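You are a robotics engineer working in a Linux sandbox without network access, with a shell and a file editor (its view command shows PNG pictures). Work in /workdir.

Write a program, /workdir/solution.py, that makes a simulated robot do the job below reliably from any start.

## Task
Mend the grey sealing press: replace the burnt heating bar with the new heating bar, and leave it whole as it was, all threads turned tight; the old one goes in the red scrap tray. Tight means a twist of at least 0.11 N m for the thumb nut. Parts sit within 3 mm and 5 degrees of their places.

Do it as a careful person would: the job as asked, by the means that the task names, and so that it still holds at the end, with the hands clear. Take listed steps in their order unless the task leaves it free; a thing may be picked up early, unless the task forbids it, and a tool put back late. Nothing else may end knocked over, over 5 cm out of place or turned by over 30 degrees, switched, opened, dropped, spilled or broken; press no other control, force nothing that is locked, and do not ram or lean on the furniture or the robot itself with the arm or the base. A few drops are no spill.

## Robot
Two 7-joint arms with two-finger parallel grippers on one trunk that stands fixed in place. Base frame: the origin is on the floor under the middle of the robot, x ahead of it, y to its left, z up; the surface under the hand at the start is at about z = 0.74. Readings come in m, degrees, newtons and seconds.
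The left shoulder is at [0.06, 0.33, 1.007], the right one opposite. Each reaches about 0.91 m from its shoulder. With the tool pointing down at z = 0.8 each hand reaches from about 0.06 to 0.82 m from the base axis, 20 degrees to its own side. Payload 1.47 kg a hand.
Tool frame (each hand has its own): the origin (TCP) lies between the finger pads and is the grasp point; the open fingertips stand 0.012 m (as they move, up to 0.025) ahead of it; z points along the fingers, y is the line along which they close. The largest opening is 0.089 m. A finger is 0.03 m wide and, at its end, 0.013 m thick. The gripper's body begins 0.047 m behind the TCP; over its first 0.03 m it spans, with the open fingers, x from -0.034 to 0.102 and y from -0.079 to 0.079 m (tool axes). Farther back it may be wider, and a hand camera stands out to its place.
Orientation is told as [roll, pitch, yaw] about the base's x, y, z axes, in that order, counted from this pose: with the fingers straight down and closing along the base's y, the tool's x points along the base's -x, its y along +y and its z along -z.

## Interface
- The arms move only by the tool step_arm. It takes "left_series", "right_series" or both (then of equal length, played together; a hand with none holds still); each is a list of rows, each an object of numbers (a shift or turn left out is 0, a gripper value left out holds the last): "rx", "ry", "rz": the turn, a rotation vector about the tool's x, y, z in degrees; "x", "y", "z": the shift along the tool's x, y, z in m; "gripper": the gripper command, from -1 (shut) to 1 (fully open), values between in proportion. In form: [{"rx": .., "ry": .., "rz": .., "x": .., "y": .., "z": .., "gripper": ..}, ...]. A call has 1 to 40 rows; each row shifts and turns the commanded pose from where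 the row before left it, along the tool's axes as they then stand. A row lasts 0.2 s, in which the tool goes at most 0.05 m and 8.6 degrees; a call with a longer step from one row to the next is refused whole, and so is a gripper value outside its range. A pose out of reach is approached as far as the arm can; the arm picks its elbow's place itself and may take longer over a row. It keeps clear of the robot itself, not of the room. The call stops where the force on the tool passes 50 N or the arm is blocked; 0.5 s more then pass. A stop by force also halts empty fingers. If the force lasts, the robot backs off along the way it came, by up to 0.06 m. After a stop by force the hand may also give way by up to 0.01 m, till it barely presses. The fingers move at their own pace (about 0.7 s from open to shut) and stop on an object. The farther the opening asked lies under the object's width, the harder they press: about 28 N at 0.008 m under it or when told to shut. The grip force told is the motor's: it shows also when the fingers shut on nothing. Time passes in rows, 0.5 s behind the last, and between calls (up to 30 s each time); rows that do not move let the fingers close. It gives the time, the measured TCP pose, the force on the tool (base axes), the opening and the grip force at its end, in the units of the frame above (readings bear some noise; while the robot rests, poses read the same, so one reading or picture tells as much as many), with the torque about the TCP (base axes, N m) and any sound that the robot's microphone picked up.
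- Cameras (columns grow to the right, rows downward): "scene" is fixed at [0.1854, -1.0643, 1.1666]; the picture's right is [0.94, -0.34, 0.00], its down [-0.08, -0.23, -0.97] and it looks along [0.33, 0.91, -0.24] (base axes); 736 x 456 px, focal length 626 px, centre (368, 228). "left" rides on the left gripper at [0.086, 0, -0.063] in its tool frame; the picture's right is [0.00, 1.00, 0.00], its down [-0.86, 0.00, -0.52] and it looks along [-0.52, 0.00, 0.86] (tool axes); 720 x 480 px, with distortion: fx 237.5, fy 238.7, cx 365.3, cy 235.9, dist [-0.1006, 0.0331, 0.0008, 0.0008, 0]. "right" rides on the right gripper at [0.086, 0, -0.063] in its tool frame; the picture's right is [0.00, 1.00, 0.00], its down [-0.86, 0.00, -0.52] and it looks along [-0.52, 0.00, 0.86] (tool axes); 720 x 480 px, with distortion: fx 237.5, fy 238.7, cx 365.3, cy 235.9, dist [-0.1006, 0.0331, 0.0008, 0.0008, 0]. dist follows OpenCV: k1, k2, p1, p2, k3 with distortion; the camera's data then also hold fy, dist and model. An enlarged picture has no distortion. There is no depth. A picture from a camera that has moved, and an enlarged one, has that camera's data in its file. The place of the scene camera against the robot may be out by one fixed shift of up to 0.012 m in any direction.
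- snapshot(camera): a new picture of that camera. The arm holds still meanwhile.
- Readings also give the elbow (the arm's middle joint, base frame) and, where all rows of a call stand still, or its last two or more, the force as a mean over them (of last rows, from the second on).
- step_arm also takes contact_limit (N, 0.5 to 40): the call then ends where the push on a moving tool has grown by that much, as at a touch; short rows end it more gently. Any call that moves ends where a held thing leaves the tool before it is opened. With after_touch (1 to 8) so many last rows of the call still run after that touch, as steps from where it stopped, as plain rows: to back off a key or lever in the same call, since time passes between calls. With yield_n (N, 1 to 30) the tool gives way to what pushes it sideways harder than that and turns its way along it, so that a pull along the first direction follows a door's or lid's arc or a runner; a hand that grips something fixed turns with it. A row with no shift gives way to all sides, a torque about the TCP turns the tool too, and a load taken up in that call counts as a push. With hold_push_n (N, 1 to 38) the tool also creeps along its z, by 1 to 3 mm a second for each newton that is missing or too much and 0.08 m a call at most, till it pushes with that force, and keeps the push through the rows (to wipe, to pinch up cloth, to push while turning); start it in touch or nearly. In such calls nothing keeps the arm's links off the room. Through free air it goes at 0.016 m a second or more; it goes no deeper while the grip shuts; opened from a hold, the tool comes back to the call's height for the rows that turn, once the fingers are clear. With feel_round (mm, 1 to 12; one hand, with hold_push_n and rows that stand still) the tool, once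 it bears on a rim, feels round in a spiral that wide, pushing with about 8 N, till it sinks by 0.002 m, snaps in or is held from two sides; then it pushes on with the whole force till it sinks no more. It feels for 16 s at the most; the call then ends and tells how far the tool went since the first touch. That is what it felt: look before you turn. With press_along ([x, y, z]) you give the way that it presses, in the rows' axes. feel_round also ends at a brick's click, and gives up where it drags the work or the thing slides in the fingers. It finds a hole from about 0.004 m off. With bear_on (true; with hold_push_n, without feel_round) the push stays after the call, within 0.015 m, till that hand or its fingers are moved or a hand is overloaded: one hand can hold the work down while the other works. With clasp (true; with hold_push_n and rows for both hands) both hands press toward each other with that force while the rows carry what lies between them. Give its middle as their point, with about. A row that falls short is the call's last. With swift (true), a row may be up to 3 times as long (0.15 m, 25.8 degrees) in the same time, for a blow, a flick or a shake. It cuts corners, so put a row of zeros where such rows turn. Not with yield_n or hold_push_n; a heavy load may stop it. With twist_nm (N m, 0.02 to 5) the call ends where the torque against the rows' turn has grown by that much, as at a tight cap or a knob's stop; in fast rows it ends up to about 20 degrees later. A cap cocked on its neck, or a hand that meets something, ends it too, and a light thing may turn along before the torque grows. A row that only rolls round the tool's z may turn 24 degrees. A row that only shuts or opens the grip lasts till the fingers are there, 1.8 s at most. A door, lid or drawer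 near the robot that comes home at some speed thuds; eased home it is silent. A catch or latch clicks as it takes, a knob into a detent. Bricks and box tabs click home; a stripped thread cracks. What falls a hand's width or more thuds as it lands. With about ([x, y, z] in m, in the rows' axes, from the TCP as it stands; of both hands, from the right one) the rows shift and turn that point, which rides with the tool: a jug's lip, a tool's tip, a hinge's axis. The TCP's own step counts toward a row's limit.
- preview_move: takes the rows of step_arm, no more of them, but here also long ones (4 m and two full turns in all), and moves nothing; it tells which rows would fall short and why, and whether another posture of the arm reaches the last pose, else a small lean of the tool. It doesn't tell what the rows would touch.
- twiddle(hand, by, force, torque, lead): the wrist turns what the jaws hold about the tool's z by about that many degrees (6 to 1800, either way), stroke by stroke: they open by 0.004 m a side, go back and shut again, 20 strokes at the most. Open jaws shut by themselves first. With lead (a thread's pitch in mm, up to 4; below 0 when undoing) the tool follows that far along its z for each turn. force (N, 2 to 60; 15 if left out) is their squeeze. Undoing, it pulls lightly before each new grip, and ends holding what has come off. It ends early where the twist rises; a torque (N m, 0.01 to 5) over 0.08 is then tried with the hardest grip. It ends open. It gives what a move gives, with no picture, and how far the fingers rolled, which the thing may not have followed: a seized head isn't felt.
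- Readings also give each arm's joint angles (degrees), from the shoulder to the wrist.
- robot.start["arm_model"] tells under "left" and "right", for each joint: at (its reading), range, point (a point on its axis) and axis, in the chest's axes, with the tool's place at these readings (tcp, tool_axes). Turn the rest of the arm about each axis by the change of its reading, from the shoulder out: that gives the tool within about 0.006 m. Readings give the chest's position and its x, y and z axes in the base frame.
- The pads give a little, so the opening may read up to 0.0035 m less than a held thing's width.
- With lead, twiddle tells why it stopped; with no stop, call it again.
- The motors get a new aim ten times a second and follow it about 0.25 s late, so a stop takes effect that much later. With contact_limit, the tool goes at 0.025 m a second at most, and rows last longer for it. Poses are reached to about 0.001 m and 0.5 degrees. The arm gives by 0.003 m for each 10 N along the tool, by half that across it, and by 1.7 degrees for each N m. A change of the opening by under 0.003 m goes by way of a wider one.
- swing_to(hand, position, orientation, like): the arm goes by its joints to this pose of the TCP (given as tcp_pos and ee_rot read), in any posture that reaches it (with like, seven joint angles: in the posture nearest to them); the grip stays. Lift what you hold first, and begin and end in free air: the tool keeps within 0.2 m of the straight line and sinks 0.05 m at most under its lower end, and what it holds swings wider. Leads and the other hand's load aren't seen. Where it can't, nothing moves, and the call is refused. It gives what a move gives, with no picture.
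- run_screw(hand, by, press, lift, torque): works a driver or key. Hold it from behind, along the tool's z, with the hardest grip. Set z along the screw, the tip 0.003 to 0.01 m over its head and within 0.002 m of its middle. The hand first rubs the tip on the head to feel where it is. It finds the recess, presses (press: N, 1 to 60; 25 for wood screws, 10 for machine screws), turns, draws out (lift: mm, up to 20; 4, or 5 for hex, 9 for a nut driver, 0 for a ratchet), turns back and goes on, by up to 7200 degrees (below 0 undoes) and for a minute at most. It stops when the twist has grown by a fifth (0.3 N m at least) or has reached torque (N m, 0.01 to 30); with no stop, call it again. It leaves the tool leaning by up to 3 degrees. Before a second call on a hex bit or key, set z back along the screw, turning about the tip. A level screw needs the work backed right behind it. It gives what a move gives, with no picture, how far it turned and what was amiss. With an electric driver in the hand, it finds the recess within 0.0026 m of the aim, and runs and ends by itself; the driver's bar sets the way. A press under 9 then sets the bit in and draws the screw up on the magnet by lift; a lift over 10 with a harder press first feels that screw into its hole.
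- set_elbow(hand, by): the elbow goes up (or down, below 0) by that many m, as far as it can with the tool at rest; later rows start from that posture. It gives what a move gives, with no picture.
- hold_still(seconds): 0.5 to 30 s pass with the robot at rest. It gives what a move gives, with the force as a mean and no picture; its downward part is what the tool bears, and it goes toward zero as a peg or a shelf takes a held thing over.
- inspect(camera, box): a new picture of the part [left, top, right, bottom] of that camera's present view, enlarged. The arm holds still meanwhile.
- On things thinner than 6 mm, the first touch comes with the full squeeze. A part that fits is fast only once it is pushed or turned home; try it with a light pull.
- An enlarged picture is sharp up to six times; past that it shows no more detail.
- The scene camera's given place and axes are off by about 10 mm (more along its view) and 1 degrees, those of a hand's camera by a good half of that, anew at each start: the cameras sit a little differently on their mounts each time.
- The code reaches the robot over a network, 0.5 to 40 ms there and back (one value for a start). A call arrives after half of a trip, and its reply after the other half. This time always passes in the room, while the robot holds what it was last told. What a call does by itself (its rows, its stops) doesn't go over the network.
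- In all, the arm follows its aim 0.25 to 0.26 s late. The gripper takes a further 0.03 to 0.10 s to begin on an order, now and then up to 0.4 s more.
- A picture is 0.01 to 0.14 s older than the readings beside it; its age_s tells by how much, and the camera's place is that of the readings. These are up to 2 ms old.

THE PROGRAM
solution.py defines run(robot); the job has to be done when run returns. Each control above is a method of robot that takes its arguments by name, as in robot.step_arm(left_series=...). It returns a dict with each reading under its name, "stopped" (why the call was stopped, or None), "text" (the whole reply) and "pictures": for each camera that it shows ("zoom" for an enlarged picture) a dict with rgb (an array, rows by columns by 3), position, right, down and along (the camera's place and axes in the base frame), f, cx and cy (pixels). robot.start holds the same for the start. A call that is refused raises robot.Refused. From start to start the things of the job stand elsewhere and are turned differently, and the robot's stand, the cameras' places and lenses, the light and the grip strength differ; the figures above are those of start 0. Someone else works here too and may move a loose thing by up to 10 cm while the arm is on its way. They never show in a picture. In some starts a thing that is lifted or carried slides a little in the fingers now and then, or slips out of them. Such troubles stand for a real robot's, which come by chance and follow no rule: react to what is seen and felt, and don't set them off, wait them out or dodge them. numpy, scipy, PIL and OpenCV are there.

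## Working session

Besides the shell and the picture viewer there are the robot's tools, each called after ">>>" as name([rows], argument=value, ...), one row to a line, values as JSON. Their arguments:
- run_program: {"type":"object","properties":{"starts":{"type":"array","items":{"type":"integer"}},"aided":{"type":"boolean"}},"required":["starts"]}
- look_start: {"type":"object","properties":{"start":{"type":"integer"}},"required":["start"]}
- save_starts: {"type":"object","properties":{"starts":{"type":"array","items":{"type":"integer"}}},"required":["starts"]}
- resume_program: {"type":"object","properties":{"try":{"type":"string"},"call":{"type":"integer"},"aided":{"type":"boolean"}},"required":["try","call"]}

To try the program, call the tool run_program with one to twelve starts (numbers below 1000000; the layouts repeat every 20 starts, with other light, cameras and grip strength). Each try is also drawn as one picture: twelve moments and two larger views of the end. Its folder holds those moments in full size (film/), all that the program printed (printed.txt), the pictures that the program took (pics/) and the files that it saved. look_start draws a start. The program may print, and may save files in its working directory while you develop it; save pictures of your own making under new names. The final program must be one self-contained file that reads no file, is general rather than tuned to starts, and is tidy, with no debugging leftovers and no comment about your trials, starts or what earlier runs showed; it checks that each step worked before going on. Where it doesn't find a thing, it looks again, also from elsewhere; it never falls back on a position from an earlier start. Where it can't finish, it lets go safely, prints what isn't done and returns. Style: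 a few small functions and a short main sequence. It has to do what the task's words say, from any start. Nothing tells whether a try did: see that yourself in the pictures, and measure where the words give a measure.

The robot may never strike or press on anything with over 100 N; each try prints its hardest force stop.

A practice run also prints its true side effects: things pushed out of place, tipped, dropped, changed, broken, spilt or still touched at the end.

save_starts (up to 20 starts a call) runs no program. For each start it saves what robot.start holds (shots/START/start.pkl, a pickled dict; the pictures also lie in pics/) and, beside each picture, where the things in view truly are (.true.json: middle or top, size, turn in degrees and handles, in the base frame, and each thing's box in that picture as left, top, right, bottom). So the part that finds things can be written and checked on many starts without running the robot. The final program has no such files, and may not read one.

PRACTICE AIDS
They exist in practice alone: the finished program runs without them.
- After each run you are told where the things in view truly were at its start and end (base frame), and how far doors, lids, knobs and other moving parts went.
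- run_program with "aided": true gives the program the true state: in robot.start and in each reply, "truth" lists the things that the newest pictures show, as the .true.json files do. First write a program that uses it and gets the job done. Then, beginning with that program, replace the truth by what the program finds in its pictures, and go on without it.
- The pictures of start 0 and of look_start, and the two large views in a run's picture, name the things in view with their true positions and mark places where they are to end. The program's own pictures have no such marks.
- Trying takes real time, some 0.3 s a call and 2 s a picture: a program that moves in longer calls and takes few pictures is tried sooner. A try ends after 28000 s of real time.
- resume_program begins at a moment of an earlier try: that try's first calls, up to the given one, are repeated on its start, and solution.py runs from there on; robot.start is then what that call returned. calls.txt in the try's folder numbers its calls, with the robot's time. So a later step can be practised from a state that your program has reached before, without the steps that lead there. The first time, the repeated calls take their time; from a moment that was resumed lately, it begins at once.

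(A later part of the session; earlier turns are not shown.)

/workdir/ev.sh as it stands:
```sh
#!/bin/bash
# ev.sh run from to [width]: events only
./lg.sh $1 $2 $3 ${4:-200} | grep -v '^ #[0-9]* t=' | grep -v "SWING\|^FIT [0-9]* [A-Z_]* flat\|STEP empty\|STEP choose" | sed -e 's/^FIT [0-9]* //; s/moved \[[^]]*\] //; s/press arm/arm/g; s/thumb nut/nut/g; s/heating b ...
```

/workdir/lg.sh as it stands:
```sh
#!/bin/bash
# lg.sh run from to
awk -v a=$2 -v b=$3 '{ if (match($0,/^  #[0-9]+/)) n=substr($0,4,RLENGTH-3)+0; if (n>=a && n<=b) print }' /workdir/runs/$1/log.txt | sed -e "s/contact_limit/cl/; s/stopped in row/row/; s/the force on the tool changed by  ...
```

```bash
cd /workdir; ./ev.sh 029_start226 30 150 170 | grep -v "^HOME"; echo ------; ./ev.sh 029_start229 30 140 170; ./lg.sh 029_start229 128 136 170
```

```text
STEP put #36 t=56.7 ['right', '[560. -312. 740.] [175.]']
PRINT INJECTED DROP after row 13
PRINT the arm slipped out of the right hand; trying again
STEP move #42 t=65.6 ['arm [500.9 7.1 798.9] [-0.3 0.1 96.6]']
ARM loose [511.4 5. 805.7] [-0.4 1. 91.2] agree [0.31, 0.04] [([0.611, 0.044, 0.798], -93.0, 0), ([0.465, 0.022, 0.777], -83.0, 90)]
ARM loose [500.5 -3.5 831.4] [-0.5 3.8 91.6] agree [0.47, 0.29] [([0.611, 0.044, 0.798], -93.0, 0), ([0.465, 0.022, 0.777], -83.0, 90)]
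SEARCH arm [16, 17] 0.57 None [458 8 740] 92 | 0.28 None [468 -26 804] 87
ARM loose [451.5 6.2 742.2] [-0.2 -1.2 95.8] agree [0.48, 0.58] [([0.611, 0.044, 0.798], -93.0, 0), ([0.465, 0.022, 0.777], -83.0, 90)]
ARM loose [464.3 11. 733.1] [0.3 -1.2 91.3] agree [0.52, 0.44] [([0.611, 0.044, 0.798], -93.0, 0), ([0.465, 0.022, 0.777], -83.0, 90)]
SEARCH arm [16, 17] 0.42 None [456 -14 740] 96 | 0.28 None [468 -26 804] 87
ARM loose [463.9 -6.8 732.7] [0.4 -1.4 91.8] agree [0.57, 0.0] [([0.611, 0.044, 0.798], -93.0, 0), ([0.465, 0.022, 0.777], -83.0, 90)]
ARM loose [463.8 -5.1 732.5] [0.4 -1.4 91.8] agree [0.55, 0.0] [([0.611, 0.044, 0.798], -93.0, 0), ([0.465, 0.022, 0.777], -83.0, 90)]
SEARCH arm [16, 17] 0.91 -90 [468 2 752] 96 | 0.91 -90 [470 0 740] 96 | 0.80 90 [454 0 752] 92
STEP peer #72 t=139.1 ['left', 'arm [500.9 7.1 798.9] [-0.3 0.1 96.6]', '[468. 2. 752.] [96.]']
PEER [468.5 7.1 761.2] [0. -3. 95.2] -90 [([0.465, 0.022, 0.777], -83.0, 90)]
ARM loose [462.7 9.3 749.5] [-0. -5.2 96.4] agree [0.26, 0.57] [([0.611, 0.044, 0.798], -93.0, 0), ([0.465, 0.022, 0.777], -83.0, 90)]
ARM loose [473. -7.4 774.9] [-0. -0.2 91.7] agree [0.47, 0.23] [([0.611, 0.044, 0.798], -93.0, 0), ([0.465, 0.022, 0.777], -83.0, 90)]
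STEP pick #89 t=193.7 ['right', 'arm lie -90 [468.5 7.1 761.2] [0. -3. 95.2]', '[468.7 5.3 795.1] [0. 3. -84.8]']
STEP lay_aside #98 t=212.3 ['right', 'arm lie -90 [468.5 7.1 761.2] [0. -3. 95.2]']
PARK [538. -312. 740.] [175.]
STEP put #98 t=212.3 ['right', '[538. -312. 740.] [175.]']
STEP peer #104 t=227.3 ['right', 'arm lie -90 [538. -312. 740.] [175.]', '[538. -312. 740.] [175.]']
PEER [538.1 -315. 745.1] [0. 0.6 173.7] -90 [([0.521, -0.316, 0.763], -5.0, 90)]
ARM loose [535.4 -320. 735.4] [0.2 -1.1 174.5] agree [0.25, 0.54] [([0.611, 0.044, 0.798], -93.0, 0), ([0.521, -0.316, 0.763], -5.0, 90)]
ARM loose [535.2 -322.6 735.] [0. -0.9 174.5] agree [0.25, 0.71] [([0.611, 0.044, 0.798], -93.0, 0), ([0.521, -0.316, 0.763], -5.0, 90)]
STEP pick #121 t=252.1 ['right', 'arm lie -90 [538.1 -315. 745.1] [0. 0.6 173.7]', '[537.8 -315. 779.1] [0. -0.6 -6.3]']
STEP lay_aside #128 t=270.2 ['right', 'arm lie -90 [538.1 -315. 745.1] [0. 0.6 173.7]']
STEP hand_over #128 t=270.2 ['right']
PARK [702. 92. 740.] [80.]
STEP put #141 t=301.9 ['left', '[702. 92. 740.] [80.]']
------
STEP put #35 t=45.8 ['right', '[600. -314. 740.] [180.]']
PRINT INJECTED DROP after row 13
PRINT the arm slipped out of the right hand; trying again
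STEP move #41 t=55.8 ['arm [499.3 -18.6 797.1] [0.2 0. 108.2]']
ARM loose [508. -22.2 802.8] [0.1 0.9 100.5] agree [0.33, 0.02] [([0.635, -0.018, 0.798], -72.0, 0), ([0.541, 0.004, 0.762], -79.0, 0)]
ARM loose [536.3 -9.4 794.2] [0.5 -0.1 89.8] agree [0.38, 0.18] [([0.635, -0.018, 0.798], -72.0, 0), ([0.541, 0.004, 0.762], -79.0, 0)]
SEARCH arm [16, 17] 0.82 None [538 -10 740] 102 | 0.55 None [516 -24 804] 102
ARM loose [543.8 -10.4 739.2] [-0.1 0.4 100.9] agree [0.8, 1.0] [([0.635, -0.018, 0.798], -72.0, 0), ([0.541, 0.004, 0.762], -79.0, 0)]
STEP rake #64 t=109.3 ['arm [543.6 -10.3 740.] [100.9]']
ARM loose [548.5 -37.1 740.1] [0.5 -0.2 100.9] agree [0.72, 0.0] [([0.635, -0.018, 0.798], -72.0, 0), ([0.541, 0.004, 0.762], -79.0, 0)]
ARM loose [548.5 -37.1 740.1] [0.4 -0.2 101.] agree [0.72, 0.0] [([0.635, -0.018, 0.798], -72.0, 0), ([0.541, 0.004, 0.762], -79.0, 0)]
SEARCH arm [22, 23] 0.77 None [538 -8 740] 102 | 0.52 None [516 -24 804] 102
ARM loose [543.4 -10.4 739.7] [0.5 -0.2 101.] agree [0.94, 1.0] [([0.635, -0.018, 0.798], -72.0, 0), ([0.541, 0.004, 0.762], -79.0, 0)]
STEP rake #92 t=180.6 ['arm [543.8 -10.6 740.] [100.9]']
ARM loose [548.2 -36. 739.9] [0.4 -0.1 101.] agree [0.74, 0.0] [([0.635, -0.018, 0.798], -72.0, 0), ([0.541, 0.004, 0.762], -79.0, 0)]
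ARM loose [548.2 -35.8 739.8] [0.4 -0. 100.9] agree [0.73, 0.0] [([0.635, -0.018, 0.798], -72.0, 0), ([0.541, 0.004, 0.762], -79.0, 0)]
SEARCH arm [28, 29] 0.78 None [538 -8 740] 102 | 0.52 None [516 -24 804] 102
ARM loose [543.4 -10.5 739.2] [0.2 0.3 100.9] agree [0.98, 1.0] [([0.635, -0.018, 0.798], -72.0, 0), ([0.541, 0.004, 0.762], -79.0, 0)]
STEP rake #118 t=245.3 ['arm [543.5 -10.5 740.] [100.9]']
ARM loose [517.6 -30.1 761.] [-0.5 4. 98.9] agree [0.32, 0.35] [([0.635, -0.018, 0.798], -72.0, 0), ([0.527, 0.002, 0.764], -79.0, 33)]
ARM loose [525. -14.1 739.6] [-0.4 0.1 100.7] agree [1.0, 0.71] [([0.635, -0.018, 0.798], -72.0, 0), ([0.527, 0.002, 0.764], -79.0, 33)]
STEP pick #131 t=279.6 ['right', 'arm [524.7 -14.1 740.] [100.7]', '[524.7 -14.1 774.] [100.7]']
PRINT the fingers met something on their way down; trying again
STEP move #140 t=293.9 ['arm [524.7 -14.1 740.] [100.7]']
 #129 t=278.5 r 2 p=[0.5248 -0.0664 0.8982] r=[0.2 0. 101.] F=[0.1 -0.7 0.8] Tz=-0.01 w=0.0889 q=[18.3 16.6 12.3] 
FIT 22 ARM loose [517.6 -30.1 761.] [-0.5 4. 98.9] moved [-8.4 -0.3 21.] agree [0.32, 0.35] [([0.635, -0.018, 0.798], -72.0, 0), ([0.527, 0.002, 0.764], -79.0, 33)]
FIT 23 ARM loose [525. -14.1 739.6] [-0.4 0.1 100.7] moved [5.9 -10.6 -0.4] agree [1.0, 0.71] [([0.635, -0.018, 0.798], -72.0, 0), ([0.527, 0.002, 0.764], -79.0, 33)]
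FIT 24 ARM flat [524.7 -14.1 740.] [-0. -0. 100.7] moved [0.1 0.3 -0.] agree [1.0, 0.7] [([0.635, -0.018, 0.798], -72.0, 0), ([0.527, 0.002, 0.764], -79.0, 33)]
STEP pick #131 t=279.6 ['right', 'press arm [524.7 -14.1 740.] [-0. -0. 100.7]', '[524.7 -14.1 774.] [-0. -0. 100.7]']
 #132 t=280.8 r 2 p=[0.5259 -0.0163 0.8983] r=[0.2 0.1 100.9] F=[0. -0.7 0.1] Tz=0.0 w=0.0889 q=[22.5 21.7 13.1] 
 #133 t=282.0 r 1 g p=[0.525 -0.015 0.8984] r=[0.2 0.1 100.6] F=[0.7 0.1 -0.4] Tz=0.01 w=0.0507 q=[22.7 21.7 13.1] 
 #134 t=286.5 r 11 {'cl': 10} p=[0.5245 -0.0141 0.7982] r=[0.2 0.1 100.6] F=[0.4 0. -1.] Tz=-0.01 w=0.0507 q=[24.1 30.4 11.2] 
 #135 t=287.3 r 1 p=[0.5246 -0.0141 0.7986] r=[0.2 0.1 100.6] F=[0.8 0.4 0.2] Tz=0.02 w=0.0507 q=[24.1 30.3 11.2] 
 #136 t=289.1 r 7 {'cl': 6} p=[0.5256 -0.0138 0.7843] r=[0.3 0. 100.6] F=[-0.6 -0.8 0.8] Tz=0.01 w=0.0507 q=[24.4 32. 10.8] STOP row 7 (right hand): force
PRINT the fingers met something on their way down; trying again
```

```bash
cd /workdir; ./ev.sh 029_start220 1255 1400 170 | grep -v "^HOME"; echo ------; ./ev.sh 029_start228 915 1100 170 | grep -v "^HOME"
```

```text
STEP put #1258 t=1673.8 ['right', '[626.6 47.2 804.] [98.1]']
PRINT INJECTED DROP after row 14
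PRINT the arm slipped out of the right hand; trying again
STEP move #1264 t=1684.5 ['arm [499.9 -278.9 798.2] [0.4 0. 152.4]']
ARM loose [503.5 -270.2 799.3] [0.5 -0.1 147.1] agree [0.18, 0.28] [([0.627, 0.048, 0.798], -82.0, 0), ([0.481, -0.296, 0.762], -14.0, 0)]
ARM loose [504.7 -267.9 801.4] [0.4 0.4 143.3] agree [0.11, 0.22] [([0.627, 0.048, 0.798], -82.0, 0), ([0.481, -0.296, 0.762], -14.0, 0)]
SEARCH arm [310, 311] 0.70 None [496 -296 740] 165 | 0.29 None [376 -430 804] 156
ARM loose [495.7 -300.1 739.5] [0.4 0.4 165.3] agree [0.96, 1.0] [([0.627, 0.048, 0.798], -82.0, 0), ([0.481, -0.296, 0.762], -14.0, 0)]
ARM loose [495.6 -300.4 740.] [0.6 0.2 165.4] agree [0.97, 1.0] [([0.627, 0.048, 0.798], -82.0, 0), ([0.481, -0.296, 0.762], -14.0, 0)]
STEP rake #1297 t=1728.4 ['arm [495.6 -299.9 740.] [165.4]']
ARM loose [398.6 -325.7 713.5] [0.2 -4.7 -179.7] agree [0.51, 0.09] [([0.627, 0.048, 0.798], -82.0, 0), ([0.481, -0.296, 0.762], -14.0, 0)]
ARM loose [398.7 -324.7 713.9] [-1.3 -4.4 -180.] agree [0.55, 0.09] [([0.627, 0.048, 0.798], -82.0, 0), ([0.481, -0.296, 0.762], -14.0, 0)]
SEARCH arm [322, 323] 0.67 None [488 -300 740] 168 | 0.32 None [376 -430 804] 156
ARM loose [495.6 -300.4 739.6] [0.8 0.3 165.3] agree [0.94, 1.0] [([0.627, 0.048, 0.798], -82.0, 0), ([0.481, -0.296, 0.762], -14.0, 0)]
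ARM loose [495.4 -300.4 739.4] [0.9 0.1 165.4] agree [0.97, 1.0] [([0.627, 0.048, 0.798], -82.0, 0), ([0.481, -0.296, 0.762], -14.0, 0)]
STEP rake #1337 t=1795.4 ['arm [495.5 -300. 740.] [165.4]']
ARM loose [398.5 -326.1 714.2] [0.2 -4.5 -179.6] agree [0.49, 0.09] [([0.627, 0.048, 0.798], -82.0, 0), ([0.481, -0.296, 0.762], -14.0, 0)]
ARM loose [398.5 -326.1 714.5] [0.2 -4.6 -179.6] agree [0.5, 0.1] [([0.627, 0.048, 0.798], -82.0, 0), ([0.481, -0.296, 0.762], -14.0, 0)]
SEARCH arm [334, 335] 0.67 None [490 -300 740] 168 | 0.32 None [370 -436 804] 162
ARM loose [495.1 -300.7 741.1] [1.2 -0.6 165.5] agree [0.98, 1.0] [([0.627, 0.048, 0.798], -82.0, 0), ([0.481, -0.296, 0.762], -14.0, 0)]
ARM loose [495. -301. 740.3] [1.6 -0.1 165.4] agree [0.95, 1.0] [([0.627, 0.048, 0.798], -82.0, 0), ([0.481, -0.296, 0.762], -14.0, 0)]
STEP rake #1377 t=1861.4 ['arm [495.3 -300. 740.] [165.4]']
ARM loose [399.1 -325.5 712.9] [0.3 -4.5 -179.9] agree [0.52, 0.1] [([0.627, 0.048, 0.798], -82.0, 0), ([0.481, -0.296, 0.762], -14.0, 0)]
ARM loose [399.1 -324.3 713.4] [-1.2 -4.3 179.8] agree [0.54, 0.12] [([0.627, 0.048, 0.798], -82.0, 0), ([0.481, -0.296, 0.762], -14.0, 0)]
SEARCH arm [346, 347] 0.68 None [492 -300 740] 165 | 0.30 None [376 -430 804] 156
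------
STEP put #919 t=1382.2 ['right', '[603. 56.2 804.] [105.5]']
PRINT INJECTED DROP after row 24
PRINT the arm slipped out of the right hand; trying again
STEP move #925 t=1394.2 ['arm [499.6 56.4 798.8] [-0.1 0.1 105.8]']
ARM loose [484.3 50.8 802.3] [-0.1 0.9 113.4] agree [0.23, 0.13] [([0.603, 0.056, 0.798], -74.0, 0), ([0.525, 0.067, 0.761], -77.0, 62)]
ARM loose [472.4 65.8 785.5] [-0.4 -1.7 123.4] agree [0.18, 0.08] [([0.603, 0.056, 0.798], -74.0, 0), ([0.525, 0.067, 0.761], -77.0, 62)]
SEARCH arm [171, 172] 0.57 None [534 54 740] 102 | 0.42 None [356 -268 804] -90
ARM loose [533.2 54. 737.6] [-0.1 -0.7 102.6] agree [0.36, 0.75] [([0.603, 0.056, 0.798], -74.0, 0), ([0.525, 0.067, 0.761], -77.0, 62)]
ARM loose [538.5 54.5 735.8] [-0.3 0.7 103.1] agree [0.4, 0.57] [([0.603, 0.056, 0.798], -74.0, 0), ([0.525, 0.067, 0.761], -77.0, 62)]
SEARCH arm [171, 172] 0.48 None [558 58 740] 89 | 0.42 None [356 -268 804] -90
ARM loose [552.1 56.5 737.] [0.1 -0.6 94.3] agree [0.24, 0.58] [([0.603, 0.056, 0.798], -74.0, 0), ([0.525, 0.067, 0.761], -77.0, 62)]
ARM loose [538.5 55.1 738.] [0. -0.9 102.7] agree [0.4, 0.62] [([0.603, 0.056, 0.798], -74.0, 0), ([0.525, 0.067, 0.761], -77.0, 62)]
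SEARCH arm [171, 172] 0.78 90 [522 48 740] 105 | 0.74 90 [520 46 752] 105 | 0.61 -90 [538 50 740] 105
STEP peer #951 t=1433.3 ['left', 'arm [499.6 56.4 798.8] [-0.1 0.1 105.8]', '[522. 48. 740.] [105.]']
PEER [521.4 49.5 744.9] [-0. 0.3 102.7] 90 [([0.525, 0.067, 0.761], -77.0, 62)]
ARM loose [526. 52.2 737.6] [-0.1 -0.7 102.7] agree [0.25, 0.48] [([0.603, 0.056, 0.798], -74.0, 0), ([0.525, 0.067, 0.761], -77.0, 62)]
ARM loose [523.9 51.7 737.8] [-0.4 -1.5 109.] agree [0.41, 0.74] [([0.603, 0.056, 0.798], -74.0, 0), ([0.525, 0.067, 0.761], -77.0, 62)]
STEP rake #966 t=1459.5 ['arm lie 90 [521.4 49.5 744.9] [-0. 0.3 102.7]']
STEP peer #973 t=1484.3 ['right', 'arm lie 90 [521.4 -70.5 744.9] [-0. 0.3 102.7]', '[521.4 -70.5 744.9] [-0. 0.3 102.7]']
PEER [525.4 43.3 745.8] [-0. 1.7 103.1] 90 [([0.528, 0.063, 0.761], -77.0, 62)]
ARM loose [518.5 42.8 734.2] [0.2 0.5 109.] agree [0.1, 0.46] [([0.603, 0.056, 0.798], -74.0, 0), ([0.528, 0.063, 0.761], -77.0, 62)]
ARM loose [542.3 49.5 737.1] [-0.1 0.7 103.1] agree [0.43, 0.66] [([0.603, 0.056, 0.798], -74.0, 0), ([0.528, 0.063, 0.761], -77.0, 62)]
STEP rake #990 t=1517.2 ['arm lie 90 [525.4 43.3 745.8] [-0. 1.7 103.1]']
STEP peer #999 t=1548.5 ['right', 'arm lie 90 [525.4 -76.7 745.8] [-0. 1.7 103.1]', '[525.4 -76.7 745.8] [-0. 1.7 103.1]']
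PEER [531.5 -6.8 747.3] [0. 2.2 102.7] 90 [([0.534, 0.015, 0.761], -78.0, 62)]
ARM loose [538.2 -0.4 737.1] [0.1 0.7 101.2] agree [0.23, 0.49] [([0.603, 0.056, 0.798], -74.0, 0), ([0.534, 0.015, 0.761], -78.0, 62)]
ARM loose [544.8 14. 717.3] [-0.7 -2.4 102.4] agree [0.55, 0.28] [([0.603, 0.056, 0.798], -74.0, 0), ([0.534, 0.015, 0.761], -78.0, 62)]
STEP rake #1016 t=1582.4 ['arm lie 90 [531.5 -6.8 747.3] [0. 2.2 102.7]']
PRINT the right hand fell short: out of reach; trying again
STEP move #1026 t=1616.3 ['arm lie 90 [577.4 -117.6 747.3] [0. 2.2 102.7]']
STEP peer #1026 t=1616.3 ['right', 'arm lie 90 [577.4 -117.6 747.3] [0. 2.2 102.7]', '[577.4 -117.6 747.3] [0. 2.2 102.7]']
PEER [560.4 -68.3 745.5] [0. 2.4 113.5] 90 [([0.559, -0.049, 0.761], -66.0, 62)]
ARM loose [563.8 -64.1 736.5] [0. 1.1 112.9] agree [0.49, 0.36] [([0.603, 0.056, 0.798], -74.0, 0), ([0.559, -0.049, 0.761], -66.0, 62)]
ARM loose [563.4 -52.1 719.3] [-0.2 -2.6 117.1] agree [0.29, 0.33] [([0.603, 0.056, 0.798], -74.0, 0), ([0.559, -0.049, 0.761], -66.0, 62)
STEP rake #1041 t=1636.3 ['arm lie 90 [560.4 -68.3 745.5] [0. 2.4 113.5]']
STEP peer #1048 t=1661.4 ['right', 'arm lie 90 [560.4 -118.3 745.5] [0. 2.4 113.5]', '[560.4 -118.3 745.5] [0. 2.4 113.5]']
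PEER [561.1 -68.9 745.3] [0. 2.3 113.8] 90 [([0.56, -0.049, 0.761], -66.0, 62)]
ARM loose [564.9 -64.7 736.2] [0. 1.4 112.8] agree [0.39, 0.36] [([0.603, 0.056, 0.798], -74.0, 0), ([0.56, -0.049, 0.761], -66.0, 62)]
ARM loose [570.4 -62.2 736.3] [0.1 1. 113.6] agree [0.27, 0.72] [([0.603, 0.056, 0.798], -74.0, 0), ([0.56, -0.049, 0.761], -66.0, 62)]
STEP rake #1066 t=1694.5 ['arm lie 90 [561.1 -68.9 745.3] [0. 2.3 113.8]']
STEP peer #1074 t=1720.2 ['right', 'arm lie 90 [561.1 -118.9 745.3] [0. 2.3 113.8]', '[561.1 -118.9 745.3] [0. 2.3 113.8]']
PEER [561.8 -69.4 745.7] [0. 2.5 113.7] 90 [([0.561, -0.05, 0.761], -66.0, 62)]
ARM loose [565.5 -65.3 736.5] [0.1 1.2 112.8] agree [0.41, 0.36] [([0.603, 0.056, 0.798], -74.0, 0), ([0.561, -0.05, 0.761], -66.0, 62)]
ARM loose [567. -41.7 713.5] [-1. -3.1 114.5] agree [0.5, 0.01] [([0.603, 0.056, 0.798], -74.0, 0), ([0.561, -0.05, 0.761], -66.0, 62)]
STEP rake #1089 t=1740.3 ['arm lie 90 [561.8 -69.4 745.7] [0. 2.5 113.7]']
STEP peer #1096 t=1764.8 ['right', 'arm lie 90 [561.8 -119.4 745.7] [0. 2.5 113.7]', '[561.8 -119.4 745.7] [0. 2.5 113.7]']
```

```bash
cd /workdir; ./ev.sh 029_start226 141 215 150 | grep -v "^HOME" | sed 's/\[(\[0.611[^)]*), /[/'; echo -----; ./lg.sh 029_start220 1297 1304 190; echo -----; ./lg.sh 029_start229 64 72 190;  echo -----; ./ev.sh 029_start227 36 400 150 | grep -v "^HOME\|^ARM loose.*agree \[0\.[0-5]\|SEARCH\|STEP peer\|STEP move\|PARK" | sed 's/\[(\[0.56[^)]*), /[/'
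```

```text
PARK [702. 92. 740.] [80.]
STEP put #141 t=301.9 ['left', '[702. 92. 740.] [80.]']
ARM loose [702. 97.3 739.8] [0.5 -0.2 79.8] agree [0.78, 1.0] [([0.705, 0.112, 0.762], 
STEP rake #153 t=334.9 ['arm [702.4 97.1 740.] [79.8]']
ARM loose [734.5 96.7 749.6] [0.2 1.9 79.2] agree [0.25, 0.0] [([0.705, 0.112, 0.762], -
ARM loose [734.6 96.7 749.2] [0.2 1.8 79.3] agree [0.25, 0.0] [([0.705, 0.112, 0.762], 
SEARCH arm [36, 37] 0.73 None [692 94 740] 81 | 0.45 None [654 128 804] 81
ARM loose [702.1 96.8 739.] [-0.2 0.7 79.7] agree [0.9, 1.0] [([0.705, 0.112, 0.762], -
STEP rake #181 t=393.4 ['arm [702.1 96.8 739.] [-0.2 0.7 79.7]']
ARM loose [734.4 96.5 749.3] [-0. 2.7 79.1] agree [0.28, 0.0] [([0.705, 0.112, 0.762], 
ARM loose [734.6 96.5 749.1] [-0. 2.7 79.] agree [0.26, 0.0] [([0.705, 0.112, 0.762], 
SEARCH arm [42, 43] 0.74 None [692 94 740] 81 | 0.36 None [646 130 804] 84
ARM loose [701.9 97.1 738.9] [-0.2 0.6 79.6] agree [0.95, 1.0] [([0.705, 0.112, 0.762]
STEP rake #207 t=444.5 ['arm [701.9 97.1 738.9] [-0.2 0.6 79.6]']
-----
 #1298 t=1732.3 r 14 p=[0.4972 -0.2937 0.9001] r=[0.3 0.1 -104.6] F=[0. 0.8 0.6] Tz=-0.05 w=0.0887 q=[-14.2 -1.3 18.9] 
 #1299 t=1733.6 r 1 g p=[0.4972 -0.2937 0.9001] r=[0.3 0.1 -104.6] F=[-0.2 -0.2 0.7] Tz=-0.01 w=0.0 q=[-14.2 -1.3 18.9] 
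 #1300 t=1736.4 r 6 {'cl': 6} p=[0.4968 -0.2934 0.8413] r=[0.2 0.1 -104.6] F=[0. -1. 0.3] Tz=0.0 w=0.0 q=[-13.7 5.2 18.5] 
 #1301 t=1741.0 r 20 {'cl': 3} p=[0.4973 -0.2934 0.8033] r=[0.2 0.1 -104.5] F=[-0.2 0.3 0.7] Tz=-0.01 w=0.0 q=[-17.5 10.8 22.] 
 #1302 t=1746.9 r 27 {'hold_push_n': 6} p=[0.4197 -0.2925 0.7992] r=[0.8 0.2 -104.6] F=[3.4 -0.8 5.5] Tz=0.05 w=0.0 q=[-17.4 -2.1 23.6] 
 #1303 t=1748.7 r 6 p=[0.4174 -0.2918 0.8963] r=[0.2 -0.1 -104.6] F=[-0.2 0.3 0.5] Tz=0.01 w=0.0 q=[-15. -17. 20.8] 
 #1304 t=1750.1 r 1 g p=[0.4174 -0.292 0.8961] r=[0.2 -0.1 -104.6] F=[0.4 0.1 0.2] Tz=-0.01 w=0.0887 q=[-15. -16.9 20.8] 
-----
 #65 t=116.5 r 29 p=[0.3592 -0.45 1.0594] r=[0. 0. -60.4] F=[-0.2 0. 1.] Tz=0.0 w=0.0886 q=[-101.3 79.3 135.7] 
 #66 SWING right [-20.2, -30.4, -1.1, 129.7, -0.8, 80.8, -141.0] [0.3602, -0.4498, 1.0599]
 #67 t=125.0 r 15 p=[0.5389 -0.0109 0.9014] r=[0.2 -0.3 10.9] F=[-0.1 0.2 0.4] Tz=0.01 w=0.0886 q=[12.1 25.3 25.6] 
 #68 t=126.3 r 1 g p=[0.5384 -0.0107 0.9017] r=[0.2 -0.4 10.9] F=[0.3 0.1 -0.2] Tz=-0.01 w=0.0002 q=[12. 25.2 25.7] 
 #69 t=129.2 r 6 {'cl': 6} p=[0.5377 -0.0106 0.8428] r=[0.2 -0.4 10.9] F=[-0.4 -1.2 0.4] Tz=-0.01 w=0.0002 q=[12.7 29.6 24.5] 
 #70 t=133.6 r 19 {'cl': 3} p=[0.5377 -0.0108 0.8051] r=[0.2 -0.4 10.9] F=[0.2 -0.4 -0.2] Tz=0.02 w=0.0002 q=[13.3 33.2 23.3] 
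 #71 t=136.3 r 11 {'hold_push_n': 6} p=[0.5485 -0.0373 0.7991] r=[0.1 -0.2 10.9] F=[-1.6 2. 5.9] Tz=-0.05 w=0.0002 q=[10.6 33.1 23.] 
 #72 t=138.1 r 6 p=[0.5496 -0.0389 0.8966] r=[0.1 -0.2 10.9] F=[0.6 -0.3 -0.8] Tz=-0.01 w=0.0002 q=[8.2 24.7 26.4] 
-----
STEP put #36 t=54.4 ['right', '[556. -364. 740.] [175.]']
PRINT INJECTED DROP after row 15
PRINT the arm slipped out of the right hand; trying again
ARM loose [496.3 -119.5 743.] [-0.7 -0.2 88.7] agree [0.75, 0.58] [([0.49, -0.104, 0.772
ARM loose [496.4 -119.5 743.2] [-0.6 -0.2 88.7] agree [0.75, 0.6] [([0.49, -0.104, 0.77
STEP rake #64 t=110.4 ['arm [496.4 -119.5 743.2] [-0.6 -0.2 88.7]']
ARM loose [492.1 -134.7 725.] [0.3 -3.7 87.6] agree [0.69, 0.32] [([0.487, -0.128, 0.7
ARM loose [493.5 -136.7 724.1] [-0.3 -2.4 86.6] agree [0.67, 0.26] [([0.487, -0.128,
PEER [481.5 -144. 743.7] [0. -1.5 87.5] 90 [([0.487, -0.128, 0.761], -93.0, 63)]
ARM loose [492.4 -130.9 719.8] [0.3 -5.7 88.1] agree [0.67, 0.33] [([0.487, -0.128
STEP rake #115 t=265.3 ['arm lie 90 [481.5 -144. 743.7] [0. -1.5 87.5]']
PRINT the right hand fell short: out of reach; trying again
PEER [478.9 -155.6 744.3] [89.4] 90 [([0.485, -0.13, 0.762], -92.0, 67)]
ARM loose [495. -132.4 717.2] [0.4 -4.5 88.1] agree [0.65, 0.34] [([0.485, -0.13, 
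STEP rake #141 t=328.5 ['arm lie 90 [478.9 -155.6 744.3] [89.4]']
PEER [485.2 -153.3 746.2] [0. 1.4 91.5] 90 [([0.491, -0.133, 0.761], -89.0, 62)]
STEP pick #165 t=387.9 ['right', 'arm lie 90 [485.2 -153.3 746.2] [0. 1.4 91.5]', '[486.2 -192.4 781.2] [0. -1.4 -88.5]']
PRINT the arm slipped out of the right hand; trying again
PEER [478.1 -149.3 740.9] [0. -0.1 89.] 90 [([0.483, -0.133, 0.762], -92.0, 66)]
STEP rake #195 t=450.9 ['arm lie 90 [478.1 -149.3 740.9] [0. -0.1 89.]']
PEER [490.1 -189.8 744.7] [0. 2. 92.] 90 [([0.495, -0.171, 0.761], -88.0, 62)]
STEP pick #219 t=501.9 ['right', 'arm lie 90 [490.1 -189.8 744.7] [0. 2. 92.]', '[490.1 -188.5 778.7] [0. -2. -88.]']
PRINT the arm slipped out of the right hand; trying again
PEER [486.5 -187.2 740.1] [93.3] 90 [([0.49, -0.171, 0.761], -87.0, 62)]
STEP pick #246 t=547.4 ['right', 'arm lie 90 [486.5 -187.2 740.1] [93.3]', '[488.8 -227.1 774.1] [-86.7]']
PRINT the arm slipped out of the right hand; trying again
PEER [493.4 -188. 744.9] [0. -0.2 92.1] 90 [([0.495, -0.171, 0.763], -89.0, 90)]
STEP pick #273 t=588.6 ['right', 'arm lie 90 [493.4 -188. 744.9] [0. -0.2 92.1]', '[493.4 -188.1 778.9] [0. 0.2 -87.9]']
STEP lay_aside #281 t=610.4 ['right', 'arm lie 90 [493.4 -188. 744.9] [0. -0.2 92.1]']
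STEP hand_over #281 t=610.4 ['right']
STEP put #295 t=643.2 ['left', '[420. 102. 740.] [60.]']
ARM loose [400.5 134.9 726.6] [-0.3 -2.2 58.] agree [0.72, 0.0] [([0.404, 0.128, 0.76
ARM loose [393.2 123.2 726.] [-0.4 -2. 58.1] agree [0.83, 0.79] [([0.404, 0.128, 0.76
STEP rake #324 t=709.4 ['arm [393.2 123.2 726.] [-0.4 -2. 58.1]']
ARM loose [400.8 138.9 727.] [-0.6 -2.2 57.6] agree [0.62, 0.0] [([0.402, 0.129, 0.761
PEER [397.5 112.8 744.3] [0. -0.7 56.] -90 [([0.402, 0.129, 0.761], -122.0, 62)]
STEP pick #379 t=842.5 ['left', 'arm lie -90 [397.5 112.8 744.3] [0. -0.7 56.]', '[374.9 79.3 777.8] [0. -0.7 56.]']
PRINT The press is not mended: the arm slipped out of the left hand.
```

View /workdir/runs/029_start227/film.png

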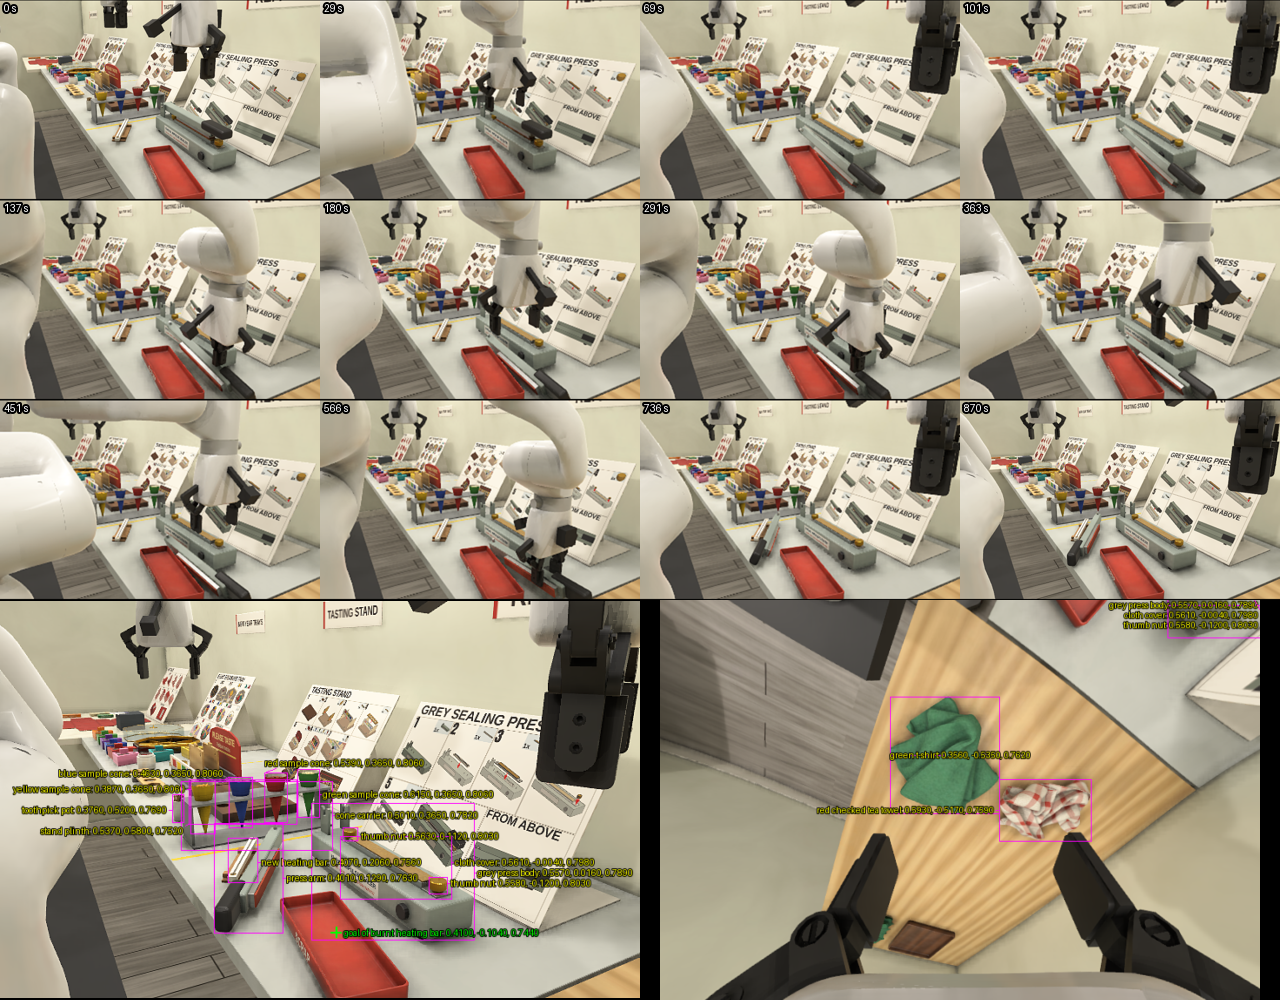

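```bash
cd /workdir; for r in "169 175" "223 228" "250 255" "277 281" "383 389"; do ./lg.sh 029_start227 $r 150 | grep "^ #"; echo; done; grep -h "STOP" runs/029_start227/log.txt runs/029_start232/log.txt | grep -v "changed by\|twist\|torque\|held thing" | cut -c1-250; grep -B3 -A1 "passed 50\|50 N\|blocked" runs/029_start232/log.txt | cut -c1-200 | head
```

```text
 #169 t=404.2 r 10 {'cl': 10} p=[0.4853 -0.1911 0.8051] r=[-0.1 -1.3 -88.5] F=[-0.2 -0.2 0.] Tz=0.01 w=0.0561 q=[-27.6 16.5 46.] ['stops so far: 3, th
 #170 t=404.9 r 1 p=[0.4853 -0.191 0.8053] r=[0. -1.3 -88.5] F=[0.4 0.2 0.5] Tz=-0.01 w=0.0561 q=[-27.6 16.5 46.1] ['stops so far: 3, the hardest at 5
 #171 t=405.7 r 1 p=[0.4858 -0.1924 0.8055] r=[0. -1.3 -88.5] F=[-0.7 -0.1 0.4] Tz=0.02 w=0.0561 q=[-27.8 16.5 46.] ['stops so far: 3, the hardest at 
 #172 t=407.6 r 7 {'cl': 6} p=[0.4861 -0.1922 0.7805] r=[0.1 -1.3 -88.5] F=[0.3 0.7 2.] Tz=0.02 w=0.0561 q=[-24.9 20.4 42.4] ['stops so far: 3, the ha
 #173 t=409.0 r 1 g p=[0.489 -0.1923 0.7866] r=[0.4 -1.5 -88.1] F=[0.6 -2. 13.1] Tz=0.05 w=0.0401 q=[-25.3 19.7 42.9] ['stops so far: 3, the hardest a
 #174 t=410.9 r 7 {'cl': 14} p=[0.486 -0.1927 0.7998] r=[0. -1.5 -88.3] F=[-0.3 0. -2.6] Tz=-0.03 w=0.0352 q=[-26.8 17.3 44.9] ['stops so far: 3, the 
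 #175 t=411.6 l 1 g p=[0.3606 0.4476 1.0599] r=[0. 0.2 60.2] F=[0. -0.1 -0.5] Tz=-0.03 w=0.0887 q=[-19.5 -30.4 -1.5] ['stops so far: 3, the hardest at

 #223 t=517.9 r 10 {'cl': 10} p=[0.49 -0.1894 0.8033] r=[0. -2. -88.2] F=[0.5 0.2 -0.6] Tz=0.04 w=0.0559 q=[-0.6 13.2 19.3] ['stops so far: 3, the har
 #224 t=518.6 r 1 p=[0.49 -0.1893 0.8034] r=[0. -2. -88.2] F=[-0.1 -0.2 0.6] Tz=0.01 w=0.0559 q=[-0.7 13.2 19.3] ['stops so far: 3, the hardest at 51 
 #225 t=520.5 r 7 {'cl': 6} p=[0.4908 -0.1888 0.7782] r=[-0.1 -2. -87.7] F=[-0.9 0.5 0.5] Tz=0.04 w=0.0559 q=[0.2 17. 18.2] ['stops so far: 3, the har
 #226 t=522.2 r 1 g p=[0.4918 -0.1887 0.7812] r=[0.3 -1.7 -88.2] F=[-0.8 0. 6.6] Tz=-0.05 w=0.0395 q=[-0.1 16.5 18.4] ['stops so far: 3, the hardest a
 #227 t=524.1 r 7 {'cl': 14} p=[0.4902 -0.189 0.799] r=[0. -1.8 -87.7] F=[-0.6 0. -2.8] Tz=0.01 w=0.0361 q=[-0.8 13.8 19.3] ['stops so far: 3, the har
 #228 t=524.8 l 1 g p=[0.3607 0.4476 1.0599] r=[0. 0.2 60.2] F=[-0.2 0. 0.3] Tz=0.0 w=0.0887 q=[-19.4 -30.4 -1.6] ['stops so far: 3, the hardest at 51

 #250 t=559.7 r 1 p=[0.4889 -0.2269 0.8001] r=[0. 0.1 -86.8] F=[0.9 0.2 -0.3] Tz=0.03 w=0.0558 q=[-14.3 12.3 27.5] ['stops so far: 3, the hardest at 5
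 #251 t=560.4 r 1 p=[0.489 -0.2266 0.7993] r=[0. 0.1 -86.8] F=[0. 0.6 -0.4] Tz=-0.03 w=0.0558 q=[-14.2 12.4 27.4] ['stops so far: 3, the hardest at 51
 #252 t=562.3 r 7 {'cl': 6} p=[0.4881 -0.2273 0.7737] r=[0. 0.1 -86.8] F=[1. -0.8 -0.2] Tz=-0.01 w=0.0558 q=[-12.9 16.3 25.5] ['stops so far: 3, the h
 #253 t=563.8 r 1 g p=[0.4896 -0.2273 0.7764] r=[0.2 0.1 -86.9] F=[-1.4 1.2 6.] Tz=-0.04 w=0.0505 q=[-13.1 16. 25.7] ['stops so far: 3, the hardest at
 #254 t=565.7 r 7 {'cl': 14} p=[0.4893 -0.2277 0.7937] r=[0. 0.2 -86.8] F=[0. -0.6 -1.] Tz=0.03 w=0.0474 q=[-14.2 13.3 27.] ['stops so far: 3, the har
 #255 t=566.4 l 1 g p=[0.3607 0.4476 1.0599] r=[0. 0.2 60.2] F=[-0.1 -0.1 0.4] Tz=0.0 w=0.0887 q=[-19.3 -30.4 -1.7] ['stops so far: 3, the hardest at 

 #277 t=604.2 r 10 {'cl': 10} p=[0.4929 -0.1881 0.8039] r=[0.1 0.2 -88.1] F=[-0.1 -1.2 0.8] Tz=-0.02 w=0.0554 q=[-0.7 13.3 18.7] ['stops so far: 3, th
 #278 t=604.9 r 1 p=[0.4929 -0.1879 0.8042] r=[0.1 0.2 -88.1] F=[0. 0.1 -0.2] Tz=0.02 w=0.0554 q=[-0.7 13.2 18.7] ['stops so far: 3, the hardest at 51
 #279 t=606.9 r 7 {'cl': 6} p=[0.4922 -0.1874 0.7794] r=[0.1 0.2 -88.] F=[-0.7 -0.3 0.4] Tz=-0.02 w=0.0554 q=[0.1 16.6 17.7] ['stops so far: 3, the ha
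 #280 t=608.5 r 1 g p=[0.4917 -0.1874 0.7793] r=[0.1 0.2 -88.1] F=[-1.7 -1.3 0.] Tz=0.07 w=0.0351 q=[0.1 16.6 17.7] ['stops so far: 3, the hardest at 
 #281 t=610.4 r 7 {'cl': 14} p=[0.4924 -0.1877 0.7989] r=[0.1 0.2 -88.1] F=[-0.2 -0.1 -2.] Tz=0.0 w=0.0351 q=[-0.6 13.9 18.6] ['stops so far: 3, the h

 #383 t=855.1 l 10 {'cl': 10} p=[0.3761 0.081 0.8022] r=[0. -0.7 55.8] F=[0.6 0. 0.2] Tz=0.0 w=0.0562 q=[-25. 10.3 62.3] ['stops so far: 3, the hardes
 #384 t=855.8 l 1 p=[0.376 0.0811 0.8023] r=[0. -0.7 55.9] F=[0.1 -0.8 0.1] Tz=0.0 w=0.0562 q=[-25.1 10.3 62.4] ['stops so far: 3, the hardest at 51 N
 #385 t=856.5 l 1 p=[0.3754 0.0802 0.8026] r=[0. -0.7 55.9] F=[0.3 -0.3 -0.1] Tz=0.02 w=0.0562 q=[-24.9 10.3 62.4] ['stops so far: 3, the hardest at 5
 #386 t=858.5 l 7 {'cl': 6} p=[0.3762 0.0797 0.7761] r=[0. -0.7 55.9] F=[-1. -0.5 -0.5] Tz=0.03 w=0.0562 q=[-18.6 16.3 54.7] ['stops so far: 3, the ha
 #387 t=859.9 l 1 g p=[0.3767 0.0796 0.7778] r=[0.2 -0.8 56.] F=[-1.3 1.5 4.3] Tz=0.09 w=0.0401 q=[-18.7 16.2 54.9] ['stops so far: 3, the hardest at 
 #388 t=861.8 l 7 {'cl': 14} p=[0.3761 0.0796 0.7969] r=[0.1 -0.6 56.] F=[-0.1 -0.1 -1.4] Tz=-0.03 w=0.0362 q=[-23.3 11.8 60.4] ['stops so far: 3, the
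 #389 t=862.7 l 1 g p=[0.3761 0.0797 0.7969] r=[0.1 -0.7 56.] F=[0.1 -0.2 0.5] Tz=0.04 w=0.0482 q=[-23.3 11.8 60.4] ['stops so far: 3, the hardest at 

  #70 t=137.1 r 40 {'hold_push_n': 6} p=[ 0.4935 -0.1979  0.8185] r=[ 3.4 -0.9  1.6] F=[-1.7  3.3  1.7] Tz=0.03 w=0.0003 q=[-12.9  10.8  28.7] STOP stopped in row 39 (right hand): the force on the tool passed its limit at 51 N (the readin ['stops so 
  #121 t=290.8 r 40 {'hold_push_n': 6} p=[ 0.4777 -0.2102  0.8134] r=[ 2.3 -1.2  0.3] F=[-0.7 -1.1 -1.9] Tz=0.01 w=0.0 q=[-25.4   9.4  40.4] STOP stopped in row 29 (right hand): the force on the tool passed its limit at 50 N (the readin ['stops so fa
  #147 t=352.3 r 27 {'hold_push_n': 6} p=[ 0.4732 -0.2148  0.8003] r=[ 0.2  0.  -0.6] F=[-0.3  0.4 -0.4] Tz=-0.02 w=0.0 q=[-21.2  11.2  36.1] STOP stopped in row 21 (right hand): the force on the tool passed its limit at 50 N (the readin ['stops so f
  #472 t=671.3 l 40 {'hold_push_n': 6} p=[ 0.4761 -0.0454  0.7734] r=[  0.1   0.2 -16.3] F=[-0.4 -0.2  0.9] Tz=0.01 w=0.0 q=[ 3.5 42.6 44.3] STOP stopped in row 30 (left hand): the force on the tool passed its limit at 50 N (the reading ['stops so fa
  #469 t=656.2 l 1 g  p=[0.5071 0.031  0.8999] r=[ -0.3  -0.1 -16.3] F=[ 0.2 -0.2 -0.4] Tz=0.01 w=0.0 q=[-15.1  26.9  56. ]  
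  #470 t=660.6 l 10 {'contact_limit': 6} p=[0.5067 0.0303 0.8048] r=[  0.    0.2 -16.3] F=[-0.4 -0.2  1. ] Tz=0.01 w=0.0 q=[-9.1 35.8 48. ]  
  #471 t=664.9 l 20 {'contact_limit': 3} p=[0.507  0.03   0.7735] r=[  0.    0.1 -16.3] F=[-0.5 -0.3  1.2] Tz=0.01 w=0.0 q=[-6.9 39.1 44.9] STOP stopped in row 19 (left hand): the force on the tool ch
  #472 t=671.3 l 40 {'hold_push_n': 6} p=[ 0.4761 -0.0454  0.7734] r=[  0.1   0.2 -16.3] F=[-0.4 -0.2  0.9] Tz=0.01 w=0.0 q=[ 3.5 42.6 44.3] STOP stopped in row 30 (left hand): the force on the tool p
  #473 t=673.2 l 7  p=[ 0.4764 -0.045   0.8999] r=[  0.    0.1 -16.2] F=[-0.6  0.7  0.3] Tz=0.01 w=0.0 q=[-2.1 31.1 53.1]  ['stops so far: 1, the hardest at 50 N']
  #474 t=674.5 l 1 g  p=[ 0.4763 -0.0453  0.9001] r=[  0.    0.1 -16.2] F=[ 0.6 -0.6  0.6] Tz=0.02 w=0.0889 q=[-2.  31.1 53.1]  ['stops so far: 1, the hardest at 50 N']
  #475 t=678.2 l 16  p=[0.3576 0.4497 1.0589] r=[ 0.   0.1 60.1] F=[ 0.1  0.6 -1. ] Tz=0.02 w=0.0889 q=[-46.3 -33.   18.2]  ['stops so far: 1, the hardest at 50 N']
  #476 t=681.7 l 15  p=[ 0.4024 -0.0875  0.8984] r=[ 0.   0.  73.4] F=[0.2 0.3 0.2] Tz=0.0 w=0.0889 q=[-70.3 -41.5 106.4]  ['stops so far: 1, the hardest at 50 N']
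  #480 t=683.7 l 2  p=[ 0.4602 -0.1057  0.8985] r=[ 0.1  0.  73.7] F=[-0.3  0.1  0.1] Tz=0.0 w=0.0889 q=[-85.2 -47.5 113. ]  ['stops so far: 1, the hardest at 50 N']
FIT 50 NEW_BAR loose [469.  -81.7 740.3] [ 0.  -0.2 71. ] moved [ 0.3 -1.9  0.3] agree [0.0, 0.0] [([0.504, -0.015, 0.744], -106.0, 0)]
```

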